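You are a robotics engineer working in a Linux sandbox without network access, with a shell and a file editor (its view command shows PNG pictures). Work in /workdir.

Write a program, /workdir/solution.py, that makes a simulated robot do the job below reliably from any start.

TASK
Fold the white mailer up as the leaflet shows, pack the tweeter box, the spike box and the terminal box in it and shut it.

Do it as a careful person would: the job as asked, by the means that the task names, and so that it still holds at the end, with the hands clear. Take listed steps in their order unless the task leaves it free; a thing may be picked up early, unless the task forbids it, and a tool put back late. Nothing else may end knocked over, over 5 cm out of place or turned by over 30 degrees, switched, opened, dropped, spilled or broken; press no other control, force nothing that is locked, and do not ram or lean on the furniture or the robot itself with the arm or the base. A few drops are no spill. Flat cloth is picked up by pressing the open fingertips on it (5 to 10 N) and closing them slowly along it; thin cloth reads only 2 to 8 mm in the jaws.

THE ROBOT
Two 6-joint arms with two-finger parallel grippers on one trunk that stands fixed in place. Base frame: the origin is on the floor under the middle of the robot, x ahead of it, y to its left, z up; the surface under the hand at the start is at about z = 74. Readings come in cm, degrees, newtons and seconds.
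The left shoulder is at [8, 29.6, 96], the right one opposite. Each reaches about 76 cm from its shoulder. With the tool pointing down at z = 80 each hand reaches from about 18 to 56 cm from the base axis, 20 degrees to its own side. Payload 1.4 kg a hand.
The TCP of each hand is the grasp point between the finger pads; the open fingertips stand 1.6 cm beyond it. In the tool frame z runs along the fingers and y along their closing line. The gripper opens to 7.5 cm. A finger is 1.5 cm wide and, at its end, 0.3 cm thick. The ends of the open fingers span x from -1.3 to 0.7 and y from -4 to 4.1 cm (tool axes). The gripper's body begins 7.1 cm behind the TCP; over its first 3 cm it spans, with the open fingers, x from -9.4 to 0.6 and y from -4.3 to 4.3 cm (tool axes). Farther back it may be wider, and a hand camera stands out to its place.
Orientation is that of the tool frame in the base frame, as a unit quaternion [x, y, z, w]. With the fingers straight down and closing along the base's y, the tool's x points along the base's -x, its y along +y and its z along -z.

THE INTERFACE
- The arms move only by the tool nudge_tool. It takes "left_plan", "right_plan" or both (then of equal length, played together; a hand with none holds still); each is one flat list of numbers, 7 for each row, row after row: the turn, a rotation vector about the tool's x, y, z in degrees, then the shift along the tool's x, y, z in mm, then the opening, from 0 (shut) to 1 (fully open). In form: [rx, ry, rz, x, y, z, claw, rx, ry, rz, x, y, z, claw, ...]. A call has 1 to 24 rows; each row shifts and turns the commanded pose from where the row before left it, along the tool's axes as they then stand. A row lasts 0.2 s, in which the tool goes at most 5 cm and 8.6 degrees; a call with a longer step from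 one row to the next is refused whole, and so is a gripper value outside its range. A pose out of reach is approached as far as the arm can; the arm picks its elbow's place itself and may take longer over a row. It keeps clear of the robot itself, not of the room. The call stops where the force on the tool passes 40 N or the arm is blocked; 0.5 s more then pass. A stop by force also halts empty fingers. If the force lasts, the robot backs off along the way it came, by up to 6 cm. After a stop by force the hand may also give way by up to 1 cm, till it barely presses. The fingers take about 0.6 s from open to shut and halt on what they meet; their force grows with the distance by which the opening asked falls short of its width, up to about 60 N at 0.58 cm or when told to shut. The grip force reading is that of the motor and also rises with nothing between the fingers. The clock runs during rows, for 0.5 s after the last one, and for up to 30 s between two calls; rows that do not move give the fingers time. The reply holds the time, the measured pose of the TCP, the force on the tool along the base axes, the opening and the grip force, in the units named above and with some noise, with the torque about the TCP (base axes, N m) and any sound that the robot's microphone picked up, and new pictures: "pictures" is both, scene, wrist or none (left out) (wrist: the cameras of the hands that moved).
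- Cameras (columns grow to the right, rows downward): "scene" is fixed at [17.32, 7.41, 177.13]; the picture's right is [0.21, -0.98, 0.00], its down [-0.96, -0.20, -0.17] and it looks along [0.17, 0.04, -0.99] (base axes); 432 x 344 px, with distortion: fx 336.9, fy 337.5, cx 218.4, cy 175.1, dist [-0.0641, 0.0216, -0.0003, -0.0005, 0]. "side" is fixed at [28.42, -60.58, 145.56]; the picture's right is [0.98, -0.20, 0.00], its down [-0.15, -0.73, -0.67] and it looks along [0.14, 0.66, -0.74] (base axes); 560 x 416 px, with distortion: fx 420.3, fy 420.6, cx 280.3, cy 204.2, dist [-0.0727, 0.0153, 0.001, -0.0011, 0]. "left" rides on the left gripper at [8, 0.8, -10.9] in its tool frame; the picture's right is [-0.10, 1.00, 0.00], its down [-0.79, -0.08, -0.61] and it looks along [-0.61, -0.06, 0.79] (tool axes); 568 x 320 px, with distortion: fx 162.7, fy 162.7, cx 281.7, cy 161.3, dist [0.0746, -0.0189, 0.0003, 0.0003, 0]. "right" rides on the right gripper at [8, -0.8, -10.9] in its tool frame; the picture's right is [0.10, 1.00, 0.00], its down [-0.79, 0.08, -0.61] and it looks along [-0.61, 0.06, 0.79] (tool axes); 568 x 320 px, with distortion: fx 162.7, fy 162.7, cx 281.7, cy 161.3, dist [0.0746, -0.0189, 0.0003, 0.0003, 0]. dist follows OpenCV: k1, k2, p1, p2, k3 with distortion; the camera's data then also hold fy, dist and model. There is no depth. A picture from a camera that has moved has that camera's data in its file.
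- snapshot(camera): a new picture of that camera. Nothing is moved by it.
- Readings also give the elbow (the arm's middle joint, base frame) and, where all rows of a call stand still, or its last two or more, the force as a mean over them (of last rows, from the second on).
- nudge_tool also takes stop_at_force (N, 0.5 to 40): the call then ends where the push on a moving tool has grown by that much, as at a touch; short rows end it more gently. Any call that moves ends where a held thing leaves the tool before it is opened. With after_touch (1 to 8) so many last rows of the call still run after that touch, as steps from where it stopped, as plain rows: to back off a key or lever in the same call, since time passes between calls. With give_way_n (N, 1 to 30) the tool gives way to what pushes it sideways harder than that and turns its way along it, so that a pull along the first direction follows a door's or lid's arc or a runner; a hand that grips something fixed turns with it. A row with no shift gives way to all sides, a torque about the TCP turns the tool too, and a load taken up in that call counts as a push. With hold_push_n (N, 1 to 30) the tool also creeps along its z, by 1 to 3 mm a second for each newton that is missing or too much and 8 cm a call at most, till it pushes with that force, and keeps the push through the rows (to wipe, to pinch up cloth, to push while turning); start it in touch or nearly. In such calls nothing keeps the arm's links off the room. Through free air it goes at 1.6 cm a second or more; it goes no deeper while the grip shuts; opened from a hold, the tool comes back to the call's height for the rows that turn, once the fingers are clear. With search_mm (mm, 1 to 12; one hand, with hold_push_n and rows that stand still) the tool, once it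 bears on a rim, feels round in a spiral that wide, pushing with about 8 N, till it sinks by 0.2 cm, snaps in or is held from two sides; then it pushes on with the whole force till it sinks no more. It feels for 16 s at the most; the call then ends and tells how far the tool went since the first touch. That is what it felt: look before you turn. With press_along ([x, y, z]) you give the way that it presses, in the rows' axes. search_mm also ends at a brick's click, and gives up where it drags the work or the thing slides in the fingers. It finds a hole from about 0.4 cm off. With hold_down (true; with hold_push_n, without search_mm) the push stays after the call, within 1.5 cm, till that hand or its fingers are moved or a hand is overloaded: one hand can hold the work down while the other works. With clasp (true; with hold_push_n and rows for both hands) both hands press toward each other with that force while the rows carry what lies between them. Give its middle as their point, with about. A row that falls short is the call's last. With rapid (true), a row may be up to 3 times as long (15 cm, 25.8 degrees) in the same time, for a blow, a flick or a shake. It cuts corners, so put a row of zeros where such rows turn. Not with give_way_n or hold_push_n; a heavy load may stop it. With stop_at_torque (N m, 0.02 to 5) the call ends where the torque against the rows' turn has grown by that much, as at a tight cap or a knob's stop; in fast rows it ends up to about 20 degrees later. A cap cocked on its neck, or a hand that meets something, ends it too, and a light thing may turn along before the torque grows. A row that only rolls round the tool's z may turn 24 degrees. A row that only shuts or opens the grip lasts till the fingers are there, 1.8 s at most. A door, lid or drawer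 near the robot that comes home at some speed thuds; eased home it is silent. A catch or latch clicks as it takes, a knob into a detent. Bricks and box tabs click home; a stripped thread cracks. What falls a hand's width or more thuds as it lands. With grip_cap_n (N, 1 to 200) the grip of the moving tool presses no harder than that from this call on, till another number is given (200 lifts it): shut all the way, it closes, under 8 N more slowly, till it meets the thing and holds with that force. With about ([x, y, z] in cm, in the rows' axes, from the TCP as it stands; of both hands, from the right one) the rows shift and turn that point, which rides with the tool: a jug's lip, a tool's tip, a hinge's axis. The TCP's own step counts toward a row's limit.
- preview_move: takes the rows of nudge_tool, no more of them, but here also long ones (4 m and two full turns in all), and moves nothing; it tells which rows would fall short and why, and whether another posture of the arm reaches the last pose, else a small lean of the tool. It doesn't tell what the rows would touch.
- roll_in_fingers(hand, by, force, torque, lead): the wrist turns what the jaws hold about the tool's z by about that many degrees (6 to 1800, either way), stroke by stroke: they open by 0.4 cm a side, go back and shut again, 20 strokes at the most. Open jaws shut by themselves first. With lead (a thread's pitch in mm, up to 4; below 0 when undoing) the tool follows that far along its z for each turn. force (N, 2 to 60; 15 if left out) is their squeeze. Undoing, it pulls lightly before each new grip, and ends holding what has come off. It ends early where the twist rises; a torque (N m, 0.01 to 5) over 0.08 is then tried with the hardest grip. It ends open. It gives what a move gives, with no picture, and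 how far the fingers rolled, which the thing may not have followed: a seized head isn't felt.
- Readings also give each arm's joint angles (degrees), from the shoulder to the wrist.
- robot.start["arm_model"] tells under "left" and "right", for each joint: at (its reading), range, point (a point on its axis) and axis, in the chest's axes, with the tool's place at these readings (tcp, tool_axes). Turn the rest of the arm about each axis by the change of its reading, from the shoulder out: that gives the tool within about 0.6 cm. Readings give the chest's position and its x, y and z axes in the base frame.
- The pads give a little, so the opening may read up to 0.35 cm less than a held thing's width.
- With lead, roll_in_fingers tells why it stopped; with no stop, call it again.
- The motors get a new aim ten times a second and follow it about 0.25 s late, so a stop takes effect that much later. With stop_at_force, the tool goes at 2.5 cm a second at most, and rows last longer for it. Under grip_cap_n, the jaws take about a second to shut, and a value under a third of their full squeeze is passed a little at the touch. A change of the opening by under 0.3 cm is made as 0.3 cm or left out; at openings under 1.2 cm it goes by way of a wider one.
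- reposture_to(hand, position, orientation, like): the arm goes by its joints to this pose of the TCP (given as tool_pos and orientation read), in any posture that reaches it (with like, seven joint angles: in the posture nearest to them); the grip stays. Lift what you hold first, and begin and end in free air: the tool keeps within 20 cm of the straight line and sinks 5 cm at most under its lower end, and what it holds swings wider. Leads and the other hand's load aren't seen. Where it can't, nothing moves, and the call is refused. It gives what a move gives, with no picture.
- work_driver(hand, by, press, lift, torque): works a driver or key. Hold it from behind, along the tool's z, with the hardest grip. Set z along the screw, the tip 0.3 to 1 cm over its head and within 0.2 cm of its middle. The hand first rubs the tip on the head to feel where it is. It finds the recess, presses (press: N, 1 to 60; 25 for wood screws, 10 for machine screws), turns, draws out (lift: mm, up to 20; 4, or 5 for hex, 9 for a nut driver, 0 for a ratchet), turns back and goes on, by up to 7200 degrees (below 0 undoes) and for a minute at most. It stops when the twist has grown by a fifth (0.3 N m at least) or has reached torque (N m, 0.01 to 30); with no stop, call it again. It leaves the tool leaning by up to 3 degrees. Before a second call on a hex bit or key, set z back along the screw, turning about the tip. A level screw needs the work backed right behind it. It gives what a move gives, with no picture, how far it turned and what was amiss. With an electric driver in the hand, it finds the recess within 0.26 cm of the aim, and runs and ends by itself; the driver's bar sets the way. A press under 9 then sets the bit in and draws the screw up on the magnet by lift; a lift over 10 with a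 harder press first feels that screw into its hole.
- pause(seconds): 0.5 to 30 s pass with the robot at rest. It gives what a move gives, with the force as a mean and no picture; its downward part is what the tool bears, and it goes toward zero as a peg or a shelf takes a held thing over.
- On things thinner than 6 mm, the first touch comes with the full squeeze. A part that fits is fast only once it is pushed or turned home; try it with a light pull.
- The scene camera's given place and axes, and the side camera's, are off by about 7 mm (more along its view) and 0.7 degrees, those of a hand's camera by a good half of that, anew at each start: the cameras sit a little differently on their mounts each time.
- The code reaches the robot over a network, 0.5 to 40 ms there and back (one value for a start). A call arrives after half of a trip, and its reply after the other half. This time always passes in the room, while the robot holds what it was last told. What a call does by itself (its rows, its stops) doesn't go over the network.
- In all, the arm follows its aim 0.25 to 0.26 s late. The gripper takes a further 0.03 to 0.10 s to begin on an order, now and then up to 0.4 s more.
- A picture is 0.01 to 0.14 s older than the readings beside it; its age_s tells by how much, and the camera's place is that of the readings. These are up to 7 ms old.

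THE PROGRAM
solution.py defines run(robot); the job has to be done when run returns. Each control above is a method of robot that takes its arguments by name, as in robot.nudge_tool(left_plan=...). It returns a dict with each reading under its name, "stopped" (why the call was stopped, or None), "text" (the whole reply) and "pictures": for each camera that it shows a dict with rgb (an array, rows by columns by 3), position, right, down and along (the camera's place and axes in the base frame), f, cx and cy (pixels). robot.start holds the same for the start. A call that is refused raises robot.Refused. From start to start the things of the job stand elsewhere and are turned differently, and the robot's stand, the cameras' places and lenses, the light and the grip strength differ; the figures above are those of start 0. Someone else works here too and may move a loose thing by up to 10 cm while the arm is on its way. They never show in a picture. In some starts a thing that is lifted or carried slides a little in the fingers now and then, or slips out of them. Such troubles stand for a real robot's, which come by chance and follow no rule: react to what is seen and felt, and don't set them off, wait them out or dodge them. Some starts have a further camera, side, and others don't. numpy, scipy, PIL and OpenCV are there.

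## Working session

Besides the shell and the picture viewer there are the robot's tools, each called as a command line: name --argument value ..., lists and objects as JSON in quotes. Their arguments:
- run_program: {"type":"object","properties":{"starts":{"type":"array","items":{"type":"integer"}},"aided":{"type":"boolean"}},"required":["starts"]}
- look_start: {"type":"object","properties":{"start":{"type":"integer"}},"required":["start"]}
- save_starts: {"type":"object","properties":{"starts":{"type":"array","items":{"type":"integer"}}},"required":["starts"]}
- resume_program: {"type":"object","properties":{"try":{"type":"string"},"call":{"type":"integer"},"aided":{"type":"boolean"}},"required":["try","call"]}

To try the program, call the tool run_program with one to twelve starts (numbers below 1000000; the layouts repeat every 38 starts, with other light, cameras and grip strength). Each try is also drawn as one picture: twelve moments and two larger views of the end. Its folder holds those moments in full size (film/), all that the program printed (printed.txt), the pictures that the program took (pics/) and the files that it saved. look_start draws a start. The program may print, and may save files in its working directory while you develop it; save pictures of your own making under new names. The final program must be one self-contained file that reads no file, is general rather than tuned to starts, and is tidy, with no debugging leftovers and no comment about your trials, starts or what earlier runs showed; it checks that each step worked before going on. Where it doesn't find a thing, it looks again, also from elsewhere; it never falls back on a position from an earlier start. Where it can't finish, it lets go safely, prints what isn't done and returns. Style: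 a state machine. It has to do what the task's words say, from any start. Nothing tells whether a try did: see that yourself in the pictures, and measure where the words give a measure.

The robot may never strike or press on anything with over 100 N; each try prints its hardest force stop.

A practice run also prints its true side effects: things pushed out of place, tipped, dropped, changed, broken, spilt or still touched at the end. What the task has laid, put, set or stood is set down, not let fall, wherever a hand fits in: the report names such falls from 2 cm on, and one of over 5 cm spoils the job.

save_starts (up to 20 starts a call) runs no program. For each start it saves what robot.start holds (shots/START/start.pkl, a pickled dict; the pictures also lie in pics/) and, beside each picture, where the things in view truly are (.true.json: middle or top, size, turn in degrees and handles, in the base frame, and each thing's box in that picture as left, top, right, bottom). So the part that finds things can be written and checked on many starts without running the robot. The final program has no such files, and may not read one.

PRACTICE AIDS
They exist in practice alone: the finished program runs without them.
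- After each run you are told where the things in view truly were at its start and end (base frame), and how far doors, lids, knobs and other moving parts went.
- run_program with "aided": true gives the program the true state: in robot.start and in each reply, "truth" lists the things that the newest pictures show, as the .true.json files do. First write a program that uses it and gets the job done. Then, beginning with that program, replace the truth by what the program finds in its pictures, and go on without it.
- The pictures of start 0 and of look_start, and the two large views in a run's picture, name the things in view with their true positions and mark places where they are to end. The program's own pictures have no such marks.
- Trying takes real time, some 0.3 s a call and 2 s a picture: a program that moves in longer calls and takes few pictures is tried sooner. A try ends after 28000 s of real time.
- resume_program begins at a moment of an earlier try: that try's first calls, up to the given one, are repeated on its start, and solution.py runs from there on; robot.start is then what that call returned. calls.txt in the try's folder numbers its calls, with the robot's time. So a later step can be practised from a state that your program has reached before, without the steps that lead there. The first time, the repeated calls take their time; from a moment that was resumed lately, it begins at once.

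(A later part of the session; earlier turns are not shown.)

resume_program --try "024_start28" --call 21 --aided true

```text
start 28: the program ran to its end; ended at 57 s after 16 calls; force stops 0; side effects: mailer is still touched; picture: runs/026_start28/film.png
truly, at the start (base frame, cm): white mailer middle [35.5, 1.8, 74.1], turned -90.0 degrees; tweeter box middle [50.2, 34.7, 74.9], turned 11.0 degrees; white mailer inside top [35.9, 1.8, 74.3], turned -90.0 degrees; spike box middle [58.6, -23.6, 74.8], turned 80.0 degrees; terminal box middle [41.7, -29.9, 74.8], turned 43.0 degrees; white mailer left outer wall middle [35.4, 15.8, 74.1], turned to -0.0 degrees (shut 90.0, open 0.0); white mailer left front ear middle [26.0, 14.4, 74.1], turned to -0.0 degrees (shut 90.0, open 0.0); white mailer left wall top middle [35.4, 19.8, 74.1], turned to 0.0 degrees (shut 90.0, open 0.0); red lead middle [36.4, -63.0, 74.3]; white mailer front wall middle [25.9, 1.8, 74.1], turned to -0.0 degrees (shut 90.0, open 0.0); white mailer left back ear middle [44.8, 14.5, 74.1], turned to 0.0 degrees (shut 90.0, open 0.0); white mailer left inner wall middle [35.4, 23.7, 74.1], turned to 0.0 degrees (shut 90.0, open 0.0); white mailer back wall middle [45.0, 1.8, 74.1], turned to -0.0 degrees (shut 90.0, open 0.0); red plug middle [48.8, -60.6, 74.7], turned -90.0 degrees; red plug middle [48.8, -65.4, 74.7], turned -90.0 degrees; white mailer right front ear middle [26.1, -10.9, 74.1], turned to -0.0 degrees (shut 90.0, open 0.0)
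truly, at the end (base frame, cm): white mailer middle [35.6, -3.6, 74.1], turned -1.0 degrees; tweeter box middle [50.2, 34.7, 74.9], turned 11.0 degrees; white mailer inside top [35.6, -3.2, 74.3], turned -1.0 degrees; spike box middle [58.6, -23.6, 74.8], turned 80.0 degrees; terminal box middle [41.7, -29.9, 74.8], turned 43.0 degrees; white mailer back wall middle [35.8, 5.9, 74.1], turned to 0.0 degrees (shut 90.0, open 0.0); white mailer front wall middle [35.4, -13.1, 74.2], turned to 0.2 degrees (shut 90.0, open 0.0); white mailer left back ear middle [23.1, 6.0, 74.2], turned to 0.1 degrees (shut 90.0, open 0.0); white mailer left outer wall middle [21.6, -3.4, 74.2], turned to 0.1 degrees (shut 90.0, open 0.0); white mailer left front ear middle [22.8, -12.8, 74.2], turned to 0.1 degrees (shut 90.0, open 0.0); white mailer left wall top middle [17.6, -3.3, 74.2], turned to 0.0 degrees (shut 90.0, open 0.0); white mailer lid middle [36.0, 15.3, 74.2], turned to 0.0 degrees (shut 90.0, open 0.0); white mailer left lid wing middle [24.0, 15.5, 74.2], turned to 0.1 degrees (shut 90.0, open 0.0); white mailer right front ear middle [48.1, -13.3, 74.2], turned to 0.0 degrees (shut 90.0, open 0.0); white mailer right back ear middle [48.4, 5.6, 74.2], turned to 0.1 degrees (shut 90.0, open 0.0); white mailer left inner wall middle [13.7, -3.2, 74.2], turned to 0.0 degrees (shut 90.0, open 0.0)
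truly, parts that move: white mailer left outer wall turns from 90 (shut) to 0 (open) degrees: -0 at the start, -0.3 to 0.1 on the way, 0.1 at the end; white mailer left front ear turns from 90 (shut) to 0 (open) degrees: -0 at the start, -0 to 0.1 on the way, 0.1 at the end; white mailer left wall top turns from 90 (shut) to 0 (open) degrees: 0 at the start, 0 to 0 on the way, 0 at the end; white mailer front wall turns from 90 (shut) to 0 (open) degrees: -0 at the start, -0 to 0.2 on the way, 0.2 at the end; white mailer left back ear turns from 90 (shut) to 0 (open) degrees: 0 at the start, 0 to 0.1 on the way, 0.1 at the end; white mailer left inner wall turns from 90 (shut) to 0 (open) degrees: 0 at the start, 0 to 0 on the way, 0 at the end; white mailer back wall turns from 90 (shut) to 0 (open) degrees: -0 at the start, -0.1 to -0 on the way, 0 at the end; white mailer right front ear turns from 90 (shut) to 0 (open) degrees: -0 at the start, -0 to -0 on the way, 0 at the end
  hold l tip [-3.63  3.49 -0.01] aim [-3.42  3.88 -1.88] F [-4.4  5.4 21.7] g 0.0
#28 t=45  {} d [0. 0.] -0 
  touch dz 0.24
  in r tip [ -3.16 -11.23   0.49] aim [-3.   -9.57  0.37] F [-0.1 -4.4  4.2] g 3.23
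  pry10 r tip [ -3.27 -10.11   2.11] aim [-3.   -9.35  2.73] F [ 1.5  0.7 -0.7] g 3.2
#35 t=55  {} d [0. 0.] -0 
#37 t=57 rel {} d [0. 0.] -0
```

```bash
cd /workdir && ls && cat src/mailer.py && cat src/rig.py
```

```text
__pycache__
exp
mk.sh
mock.py
mont.py
mx.sh
pics
runs
shots
solution.py
src
start0
tl.py
tmp


CARD = 0.3
SIDES = {"left": -1, "right": 1}


def blank_panels():
    """The flat blank, in cm about the middle of its base, y toward the lid: parent, hinge point, way out, outline."""
    def across(half, y0, y1):
        return [(-half, y0), (half, y0), (half, y1), (-half, y1)]

    tuck = [(8.7, 24.66), (8.7, 29.0), (8.45, 30.05), (7.5, 31.03), (6.4, 31.3)]
    panels = {
        "base": (None, None, None, across(10.33, -5.9, 5.9)),
        "front": ("base", (0, -5.9), -Y, across(9.99, -13.15, -5.9)),
        "back": ("base", (0, 5.9), Y, across(9.99, 5.9, 13.22)),
        "lid": ("back", (0, 13.22), Y, across(9.22, 13.22, 24.66)),
        "tuck": ("lid", (0, 24.66), Y, tuck + [(-x, y) for x, y in tuck[::-1]]),
    }
    ear = [(9.99, 6.15), (15.35, 6.15), (15.35, 11.35), (12.8, 12.8), (9.99, 12.95)]
    right = {
        "front ear": ("front", (9.99, -9.6), [(x, -y) for x, y in ear[::-1]]),
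        "back ear": ("back", (9.99, 9.6), ear),
        "outer": ("base", (10.33, 0), [(10.33, -6.02), (17.63, -6.02), (17.63, 6.02), (10.33, 6.02)]),
        "top": ("outer", (17.63, 0), [(17.63, -6.02), (18.31, -5.6), (18.31, 5.6), (17.63, 6.02)]),
        "inner": ("top", (18.31, 0), [(18.31, -5.6), (25.3, -5.3), (25.3, 5.3), (18.31, 5.6)]),
        "wing": ("lid", (9.22, 18.8), [(9.22, 13.5), (10.9, 13.96), (12.2, 14.6), (13.55, 15.8), (15.5, 18.3),
                                      (15.5, 21.7), (9.22, 23.95)]),
    }
    for side, s in SIDES.items():
        for name, (parent, (px, py), outline) in right.items():
            parent = f"{side} {parent}" if parent in right else parent
            panels[f"{side} {name}"] = (parent, (s * px, py), s * X, [(s * x, y) for x, y in outline[::s]])
    return panels


PANELS = blank_panels()
OUTLINES = {name: np.array([(x, y, CARD / 2) for x, y in panel[3]]) for name, panel in PANELS.items()}
CORNERS = np.vstack(list(OUTLINES.values()))


def panel_frames(folds):
    """For fold angles (degrees, 0 flat), the motion that takes each panel from the flat blank to its place."""
    frames = {}
    for name, (parent, point, out, _) in PANELS.items():
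        if parent is None:
            frames[name] = np.eye(4)
        elif folds.get(name):
            frames[name] = frames[parent] @ hinge((*point, CARD / 2), np.cross(out, Z), folds[name])
        else:
            frames[name] = frames[parent]
    return frames


def depth_inside(outline, points):
    """How far points lie inside a convex outline (below 0 outside)."""
    a = outline[:, :2]
    edge = np.roll(a, -1, 0) - a
    inward = np.c_[-edge[:, 1], edge[:, 0]] / np.linalg.norm(edge, axis=1)[:, None]
    return (np.asarray(points)[..., :2] @ inward.T - (a * inward).sum(1)).min(-1)


JAWS = 7.5
TIP = 1.6


class Trouble(Exception):
    """A step that did not work."""


def aimed(z, x):
    """Tool orientation with the fingers along z and the camera's side toward x."""
    z = unit(z)
    x = unit(np.asarray(x, float) - z * (z @ np.asarray(x, float)))
    return np.column_stack([x, np.cross(z, x), z])


def tip_at(point, R, corner=(0.0, 0.0)):
    """Tool pose that puts a point of the fingers' end (x, y in the tool) at a place."""
    return frame(R, np.asarray(point, float) - R @ [corner[0], corner[1], TIP])


def standing(point, R):
    """Tool pose in which the shut fingers stand on a level surface at a place."""
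    return tip_at(point, R, (0.6 if R[2, 0] < -0.02 else -0.8 if R[2, 0] > 0.02 else 0.0,
                             -0.3 * np.clip(R[2, 1] / 0.02, -1, 1)))


def shifted(T, x=0.0, y=0.0, z=0.0):
    return frame(T[:3, :3], T[:3, 3] + [x, y, z])


def leaning(toward, degrees):
    """Direction of fingers that point down and, by so many degrees, toward a level direction."""
    return unit(toward) * math.sin(math.radians(degrees)) - Z * math.cos(math.radians(degrees))


class Arm:
    def __init__(self, name, start, chest):
        self.name = name
        self.kin = Kinematics(start["arm_model"][name], chest)
        self.errors = ArmErrors(self.kin)
        self.note(start)
        self.aim = self.reading
        self.claw = min(1.0, self.opening / JAWS)

    def note(self, reply):
        if self.name + "_tool_pos" in reply:
            self.reading = frame(Rot.from_quat(reply[self.name + "_orientation"]).as_matrix(), reply[self.name + "_tool_pos"])
            self.force = np.array(reply[self.name + "_force"], float)
            self.opening = reply[self.name + "_opening"]

    def margin(self, T):
        return self.kin.solve(T)[1]

    def body_clearance(self, T):
        """How far hand and wrist keep from the robot's plate and from the arm's own foot."""
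        centres, radii = (a[:self.kin.HAND + 6] for a in self.kin.spheres(T))
        foot = self.kin.points[0]
        plate = np.maximum(centres[:, 0] - foot[0] - 10.0, centres[:, 2] - foot[2] + 5.0)
        return (np.minimum(plate, np.linalg.norm((centres - foot)[:, :2], axis=1) - 7.0) - radii).min()

    def outward(self, point):
        """The level direction from the arm's foot to a place."""
        return unit((np.asarray(point, float) - self.kin.points[0]) * [1, 1, 0])


class Rig:
    """Moves the arms. Poses are true ones, given in the frame `self.work`; a number in a way sets the opening (cm)."""
    ROWS = 24

    def __init__(self, robot):
        self.robot = robot
        chest = frame(np.array(robot.start["chest axes"], float).T, robot.start["chest position"])
        self.arms = {hand: Arm(hand, robot.start, chest) for hand in HANDS}
        self.work = np.eye(4)

    def call(self, control, **arguments):
        reply = getattr(self.robot, control)(**arguments)
        for arm in self.arms.values():
            arm.note(reply)
        return reply

    def pose(self, hand):
        arm = self.arms[hand]
        return inverse(self.work) @ arm.errors.true(arm.reading)

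    def aim(self, hand):
        arm = self.arms[hand]
        return inverse(self.work) @ arm.errors.true(arm.aim)

    def tip(self, hand):
        return apply(self.pose(hand), [0, 0, TIP])

    def force(self, hand):
        return self.work[:3, :3].T @ self.arms[hand].force

    def as_read(self, hand, T):
        return self.arms[hand].errors.read(self.work @ T)

    def arms_gap(self, left, right):
        (a, ra), (b, rb) = (self.arms[hand].kin.spheres(self.work @ T) for hand, T in zip(HANDS, (left, right)))
        return (np.linalg.norm(a[:, None] - b, axis=2) - ra[:, None] - rb).min()

    def rows(self, hand, way, step, swing):
        """Cuts a way into rows of aim and claw. A pair of pose and opening changes both together."""
        arm = self.arms[hand]
        T, claw, out = arm.aim, arm.claw, []
        for item in way if isinstance(way, list) else [way]:
            goal, opening = item if isinstance(item, tuple) else (item, None) if np.ndim(item) else (None, item)
            T1 = T if goal is None else self.as_read(hand, goal)
            claw1 = claw if opening is None else min(1.0, max(0.0, opening / JAWS))
            distance, angle = gap(T, T1)
            n = max(1, math.ceil(distance / step), math.ceil(angle / swing))
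            out += [(blend(T, T1, k / n), claw + (claw1 - claw) * k / n) for k in range(1, n + 1)]
            T, claw = T1, claw1
        return out

    def play(self, plans, **options):
        """Sends rows; the reply of the last call comes back."""
        count = max(len(plan) for plan in plans.values())
        for first in range(0, count, self.ROWS):
            arguments = dict(options)
            for hand, plan in plans.items():
                arm, numbers = self.arms[hand], []
                for k in range(first, min(count, first + self.ROWS)):
                    T, arm.claw = plan[min(k, len(plan) - 1)]
                    D = inverse(arm.aim) @ T
                    numbers += [*np.degrees(rotvec(D[:3, :3])), *(10 * D[:3, 3]), arm.claw]
                    arm.aim = T
                arguments[hand + "_plan"] = [float(v) for v in numbers]
            reply = self.call("nudge_tool", **arguments)
            for hand in plans:
                if reply["stopped"] or f"{hand} hand out of reach" in reply["text"]:
                    self.arms[hand].aim = self.arms[hand].reading
            if reply["stopped"]:
                break
        return reply

    def move(self, ways, step=3.0, swing=7.0, **options):
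        return self.play({hand: self.rows(hand, way, step, swing) for hand, way in ways.items()}, **options)

    def swing_rows(self, hand, goals, opening):
        """Rows through free air that go evenly in the joints from pose to pose."""
        arm = self.arms[hand]
        T, fine = arm.aim, []
        for goal in goals:
            T1 = self.as_read(hand, goal)
            q0, q1 = arm.kin.solve(T)[0], arm.kin.solve(T1)[0]
            rest0, rest1 = inverse(arm.kin.forward(q0)) @ T, inverse(arm.kin.forward(q1)) @ T1
            n = max(2, math.ceil(np.abs(q1 - q0).max() / 1.5))
            for k in range(1, n + 1):
                P = arm.kin.forward(q0 + (q1 - q0) * k / n) @ blend(rest0, rest1, k / n)
                P[2, 3] = max(P[2, 3], T[2, 3] + (T1[2, 3] - T[2, 3]) * k / n - 0.5)
                fine.append(P)
            T = T1
        poses, last = [], arm.aim
        for P, following in zip(fine, fine[1:]):
            distance, angle = gap(last, following)
            if distance > 4.2 or angle > 8.4:
                poses.append(P)
                last = P
        claw = arm.claw if opening is None else min(1.0, opening / JAWS)
        return [(P, claw) for P in poses + [T]]

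    def travel(self, goals, opening=None):
        """Takes the hands through free air by way of the given poses."""
        for hand in goals:
            arm = self.arms[hand]
            if gap(arm.aim, arm.reading)[0] > 0.6:
                arm.aim = frame(arm.aim[:3, :3], arm.reading[:3, 3])
        reply = self.play({hand: self.swing_rows(hand, way if isinstance(way, list) else [way], opening)
                           for hand, way in goals.items()})
        if reply["stopped"]:
            raise Trouble("an arm met something on its way")
        return reply

    def settle(self, hand, T, tries=2, within=0.1, axes=(1, 1, 1)):
        """Makes up for what the soft arm falls short of a place."""
        for _ in range(tries):
            miss = (T[:3, 3] - self.pose(hand)[:3, 3]) * axes
            if np.linalg.norm(miss) < within:
                break
            self.move({hand: shifted(self.aim(hand), *miss)})

    def touch(self, hand, depth, force=4.0):
        """Lowers a hand till it meets something; tells whether it did."""
        reply = self.move({hand: shifted(self.aim(hand), z=-depth)}, step=0.2, stop_at_force=force)
        return bool(reply["stopped"])

    def hold_down(self, hand, force):
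        down = self.pose(hand)[:3, :3].T @ -Z
        arm = self.arms[hand]
        self.play({hand: [(arm.aim, arm.claw)] * 8}, hold_push_n=force, hold_down=True, press_along=[float(v) for v in down])
```

```bash
cd /workdir && cat exp/dev.py exp/lib.py exp/f2.py exp/drag.py exp/f1.py mx.sh
```

```text
import pickle, os, sys, re, json
np.set_printoptions(precision=2, suppress=True, linewidth=170)
SHORT = lambda n: n[13:].replace(' wall top', ' top').replace('lid wing', 'wing').replace(' wall', '').replace(' flap', '')
class DevRig(Rig):
    n = 0; truth = (); t = 0
    def call(s, control, **a):
        r = Rig.call(s, control, **a); s.n += 1; s.t = r.get('time_s', s.t)
        if r.get('truth'): s.truth = r['truth']
        for l in r['text'].split('\n'):
            if not re.match(r'(time_s|chest|(left|right)(_| joints allow))', l) and 'as much as was asked' not in l and control == 'nudge_tool': print('  >>%d' % s.n, l[:200])
        return r
    def play(s, plans, **o):
        for h, p in plans.items():
            m = min((s.arms[h].margin(T), k) for k, (T, g) in enumerate(p))
            if m[0] < 0: print('  !! margin', h, m, s.arms[h].kin.solve(p[m[1]][0])[0]); assert m[0] > -3
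        if MOCK:
            n = max(len(p) for p in plans.values()); W = inverse(s.work)
            P = {h: [plans[h][min(k, len(plans[h]) - 1)][0] if h in plans else s.arms[h].aim for k in range(n)] for h in HANDS}
            m = min(s.arms_gap(W @ a, W @ b) for a, b in zip(P['left'], P['right']))
            if m < 1.5: print('  !! arms gap %.1f' % m, 'call', s.n + 1)
            for h in plans:
                m = min(s.arms[h].body_clearance(T) for T in P[h])
                if m < .5: print('  !! body %.1f' % m, h, 'call', s.n + 1)
        return Rig.play(s, plans, **o)
    def __getstate__(s): return {k: v for k, v in s.__dict__.items() if k != 'robot'}
    def show(s, tag, h): print(' ', tag, h[0], 'tip', s.tip(h), 'aim', apply(s.aim(h), [0, 0, TIP]), 'F', s.force(h).round(1), 'g', s.arms[h].opening)
    def see(s, tag='', cam='scene', relocate=False):
        r = s.call('snapshot', camera=cam); T = {SHORT(t['name']): t for t in s.truth if t['name'].startswith('white mailer')}
        s.folds = {n: t['now'] for n, t in T.items() if 'now' in t}
        M = truth_pose(T); D = inverse(s.work) @ M
        print('#%d t=%.0f %s' % (s.n, s.t, tag), {n.replace('left ', 'L').replace('right ', 'R'): a for n, a in sorted(s.folds.items()) if abs(a) > .9}, 'd', D[:2, 3].round(1), '%.0f' % math.degrees(math.atan2(D[1, 0], D[0, 0])), 'tilt %s' % T['']['tilt'] if T[''].get('tilt') else '')
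        if relocate and not (MOCK and s.n > 1): s.work = M
        return s.folds
def truth_pose(T):
    A = [(0, 0)]; B = [T['']['centre'][:2]]
    for n in ('front', 'back', 'left outer', 'right outer'):
        if n in T: A.append(PANELS[n][1]); B.append(T[n]['pivot'][:2])
    A = np.array(A, float); B = np.array(B); a = A - A.mean(0); c = B - B.mean(0)
    th = np.degrees(np.arctan2((a[:, 0] * c[:, 1] - a[:, 1] * c[:, 0]).sum(), (a * c).sum())) if len(A) > 2 else T['']['yaw']
    R = turn(Z, th); return frame(R, np.r_[B.mean(0) - R[:2, :2] @ A.mean(0), 74])
def dev_rig(robot, st=28, name=None):
    if name:
        g = DevRig.__new__(DevRig); d = pickle.load(open(f'/workdir/tmp/ck_{name}.pkl', 'rb')); arms = d.pop('arms'); g.__dict__.update(d)
        s0 = pickle.load(open(f'/workdir/shots/{st}/start.pkl', 'rb')); g.robot = robot; g.arms = {}
        for h in HANDS:
            g.arms[h] = Arm(h, s0, frame(None, [0, 0, 96])); x, rest = arms[h]; g.arms[h].errors.x = x; g.arms[h].__dict__.update(rest)
            if MOCK: robot.T[h] = g.arms[h].aim.copy(); robot.r.pop(h + '_tool_pos', 0)
        return g
    g = DevRig(robot)
    for h, x in pickle.load(open(f'/workdir/tmp/x{st}.pkl', 'rb')).items(): g.arms[h].errors.x = x
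    return g
def checkpoint(g, name):
    d = g.__getstate__(); d['arms'] = {h: (a.errors.x, {k: v for k, v in a.__dict__.items() if k not in ('kin', 'errors')}) for h, a in g.arms.items()}
    pickle.dump(d, open(f'ck_{name}.pkl', 'wb')); print('CHECKPOINT', name, 'call', g.n)
def cs(a): return math.cos(math.radians(a)), math.sin(math.radians(a))
MOCK = 'mock' in sys.argv[0]
def hold(g, hand, point, force=22):
    out = g.work[:3, :3].T @ g.arms[hand].outward(apply(g.work, [*point, 0]))
    T = standing([*point, CARD], aimed(leaning(out, 11), -out))
    g.travel({hand: shifted(T, z=4)}, 0)
    g.move({hand: shifted(T, z=.8)}, step=1.5); g.settle(hand, shifted(T, z=.8), 1, .2)
    g.move({hand: shifted(g.aim(hand), z=-2.5)}, step=.6)
    g.hold_down(hand, force); g.show('hold', hand)
def lift_off(g, hand, dz=6):
    g.move({hand: shifted(g.pose(hand), z=dz + 3)}, step=2)
def pry(g, hand, edge, inward, x, length, angles, deep=2.0, lead=1.0, tilt=10, w=3.2, cam='side'):
    """edge: point on the table at the panel's edge; inward: direction toward the hinge"""
    edge = np.array([*edge, 0.0]); R = aimed(leaning(inward, tilt), x); y = -np.sign(R[:, 1] @ inward) * w / 2
    P = lambda u, z, more=0: tip_at(edge + inward * u + Z * (z + .05), aimed(leaning(inward, tilt + more), x), (0, y))
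    g.travel({hand: P(-1.2, 4)}, w)
    g.move({hand: P(-1.2, 1.0)}, step=1.5); g.settle(hand, P(-1.2, 1.0), 1, .15)
    g.touch(hand, 2.2); dz = g.pose(hand)[2, 3] - P(0, 0)[2, 3]; print('  touch dz %.2f' % dz)
    g.move({hand: [P(0, dz - .2), P(deep, dz - .2)]}, step=.4); g.show('in', hand)
    a0 = 0
    for a in angles:
        way = []
        for k in np.arange(a0 + 5, a + 1, 5):
            c, s = cs(k); r = length - deep
            way.append(P(length - r * c + lead * s, dz + r * s + lead * c + .35 * deep * s, .5 * k))
        g.move({hand: way}, step=.3); a0 = a; g.show('pry%d' % a, hand); f = g.see(cam=cam)
        if max(f.values()) < 2 and not MOCK: break
def run(robot):
    g = dev_rig(robot, name='A')
    g.travel({'right': standing([-3, -15, 6], aimed(-Z, -X))}, 0)
    hold(g, 'left', (-4, 4))
    g.see(relocate=not MOCK)
    pry(g, 'right', (-3, -13.15), Y, -X, 7.25, (10, 25, 40, 55), cam='right')
    g.move({'right': shifted(g.aim('right'), y=-6, z=1)}, step=1); a0 = g.see('rel').get('front', 0)
    if a0 < 10 and not MOCK: return
    g.call('pause', seconds=10); g.see('10s')
    P = lambda y, z: tip_at([-3, y, z], aimed(leaning(Y, 58), -X))
    arc = lambda a, r=5.5: P(-5.9 - r * cs(a)[0] - .35 * cs(a)[1], .15 + r * cs(a)[1] - .35 * cs(a)[0])
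    g.move({'right': [P(-15, 2), P(-13, 1.5)]})
    for a in (70, 90, 110, 130):
        g.move({'right': [arc(k) for k in range(max(20, int(a0) - 10), a + 1, 5)]}, step=.8); g.show('a%d' % a, 'right'); g.see(cam='right')
        g.move({'right': [arc(k) for k in range(a, max(15, a - 56), -10)]}, step=1); a0 = g.see('rel', cam='right').get('front', 30)
        g.call('pause', seconds=10); g.see('10s', cam='right')
    g.call('pause', seconds=30); g.see('40s', cam='right')
    g.call('pause', seconds=30); g.see('70s', cam='right')
def level_pose(x, y, yaw): return frame(turn(Z, yaw), [x, y, 74.0])
def yaw_of(T): return math.degrees(math.atan2(T[1, 0], T[0, 0]))
def pressing(g, hand, point, lean=15):
    out = unit(g.arms[hand].outward(point) + [0, SIDES[hand], 0]); return standing(point, aimed(leaning(out, lean), -out))
def drag(g, M, goal, edge=22.3):
    spots = np.array([(x, y, CARD) for x in np.arange(-24, 25, 1.0) for y in np.arange(-12, 31, 1.0)])
    depth = np.array([depth_inside(o, spots) for o in OUTLINES.values()]); size = np.array([np.linalg.norm(o - o.mean(0), axis=1).mean() for o in OUTLINES.values()])[depth.argmax(0)]
    spots, size = spots[depth.max(0) > 1.6], size[depth.max(0) > 1.6]
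    path = [blend(M, goal, s) for s in np.linspace(0, 1, 5)]
    P = np.array([apply(T, spots) for T in path])
    good = {}
    for h in HANDS:
        r = np.linalg.norm((P - g.arms[h].kin.points[0])[..., :2], axis=2)
        good[h] = np.minimum(np.minimum(52 - r.max(0), r.min(0) - 24), 2 * (P[..., 0].min(0) - max(edge + 1, 26)))
    sep = (P[:, :, None, 1] - P[:, None, :, 1]).min(0)
    score = np.minimum(np.minimum(np.minimum(good['left'][:, None], good['right'][None, :]), sep - 14), 2) - 5 * (size[:, None] + size) / (np.linalg.norm(spots[:, None] - spots, axis=2) + 1)
    i, j = np.unravel_index(score.argmax(), score.shape); print('spots', spots[i], spots[j], score.max())
    g.work = np.eye(4); K = dict(zip(HANDS, (i, j)))
    W = {h: shifted(pressing(g, h, P[2, k]), *(P[0, k] - P[2, k])) for h, k in K.items()}
    g.travel({h: shifted(W[h], z=4) for h in HANDS}, 0)
    g.move({h: shifted(W[h], z=-.3) for h in HANDS}, step=1.0)
    for h in HANDS: g.show('down', h)
    n = int(max(np.linalg.norm(P[-1, k] - P[0, k]) for k in K.values()) / 1.2) + 2
    Ts = [M] * 4 + [blend(M, goal, s) for s in np.linspace(0, 1.0, min(n, 20))]
    push = dict(hold_push_n=4, press_along=[float(v) for v in W['left'][:3, :3].T @ -Z])
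    g.move({h: [shifted(W[h], *(apply(T, spots[k]) - P[0, k] - [0, 0, .3])) for T in Ts] for h, k in K.items()}, **push)
    for _ in range(2):
        miss = {h: (P[-1, k] - g.tip(h)) * [1, 1, 0] for h, k in K.items()}
        for h in HANDS: g.show('end', h); print('   miss', miss[h])
        if max(np.linalg.norm(m) for m in miss.values()) < 1: break
        g.move({h: shifted(g.aim(h), *miss[h]) for h in HANDS}, step=1, **push)
    g.move({h: shifted(g.aim(h), *((g.tip(h) - apply(g.aim(h), [0, 0, TIP])) * [1, 1, 0] + [0, 0, 7])) for h in HANDS}, step=2)
    for h in HANDS: g.show('up', h)
def run(robot):
    g = dev_rig(robot); g.see(relocate=True); M = g.work
    for k, goal in enumerate([level_pose(35, 0, -45), level_pose(36, -3, 0), level_pose(36, -3, 0)]):
        drag(g, M, goal); g.work = goal; g.see(relocate=True); M = goal if MOCK else g.work
        if abs(yaw_of(M)) < 5: break
    checkpoint(g, 'A')
#!/bin/bash
cd /workdir; ./mk.sh src/kin.py src/calib.py src/mailer.py src/rig.py exp/dev.py $(for f in ${1//,/ }; do echo exp/$f.py; done); python3 mock.py ${2:-28} 2>&1 | grep -a '!!\|Error\|line \|mock done\|spots'
```

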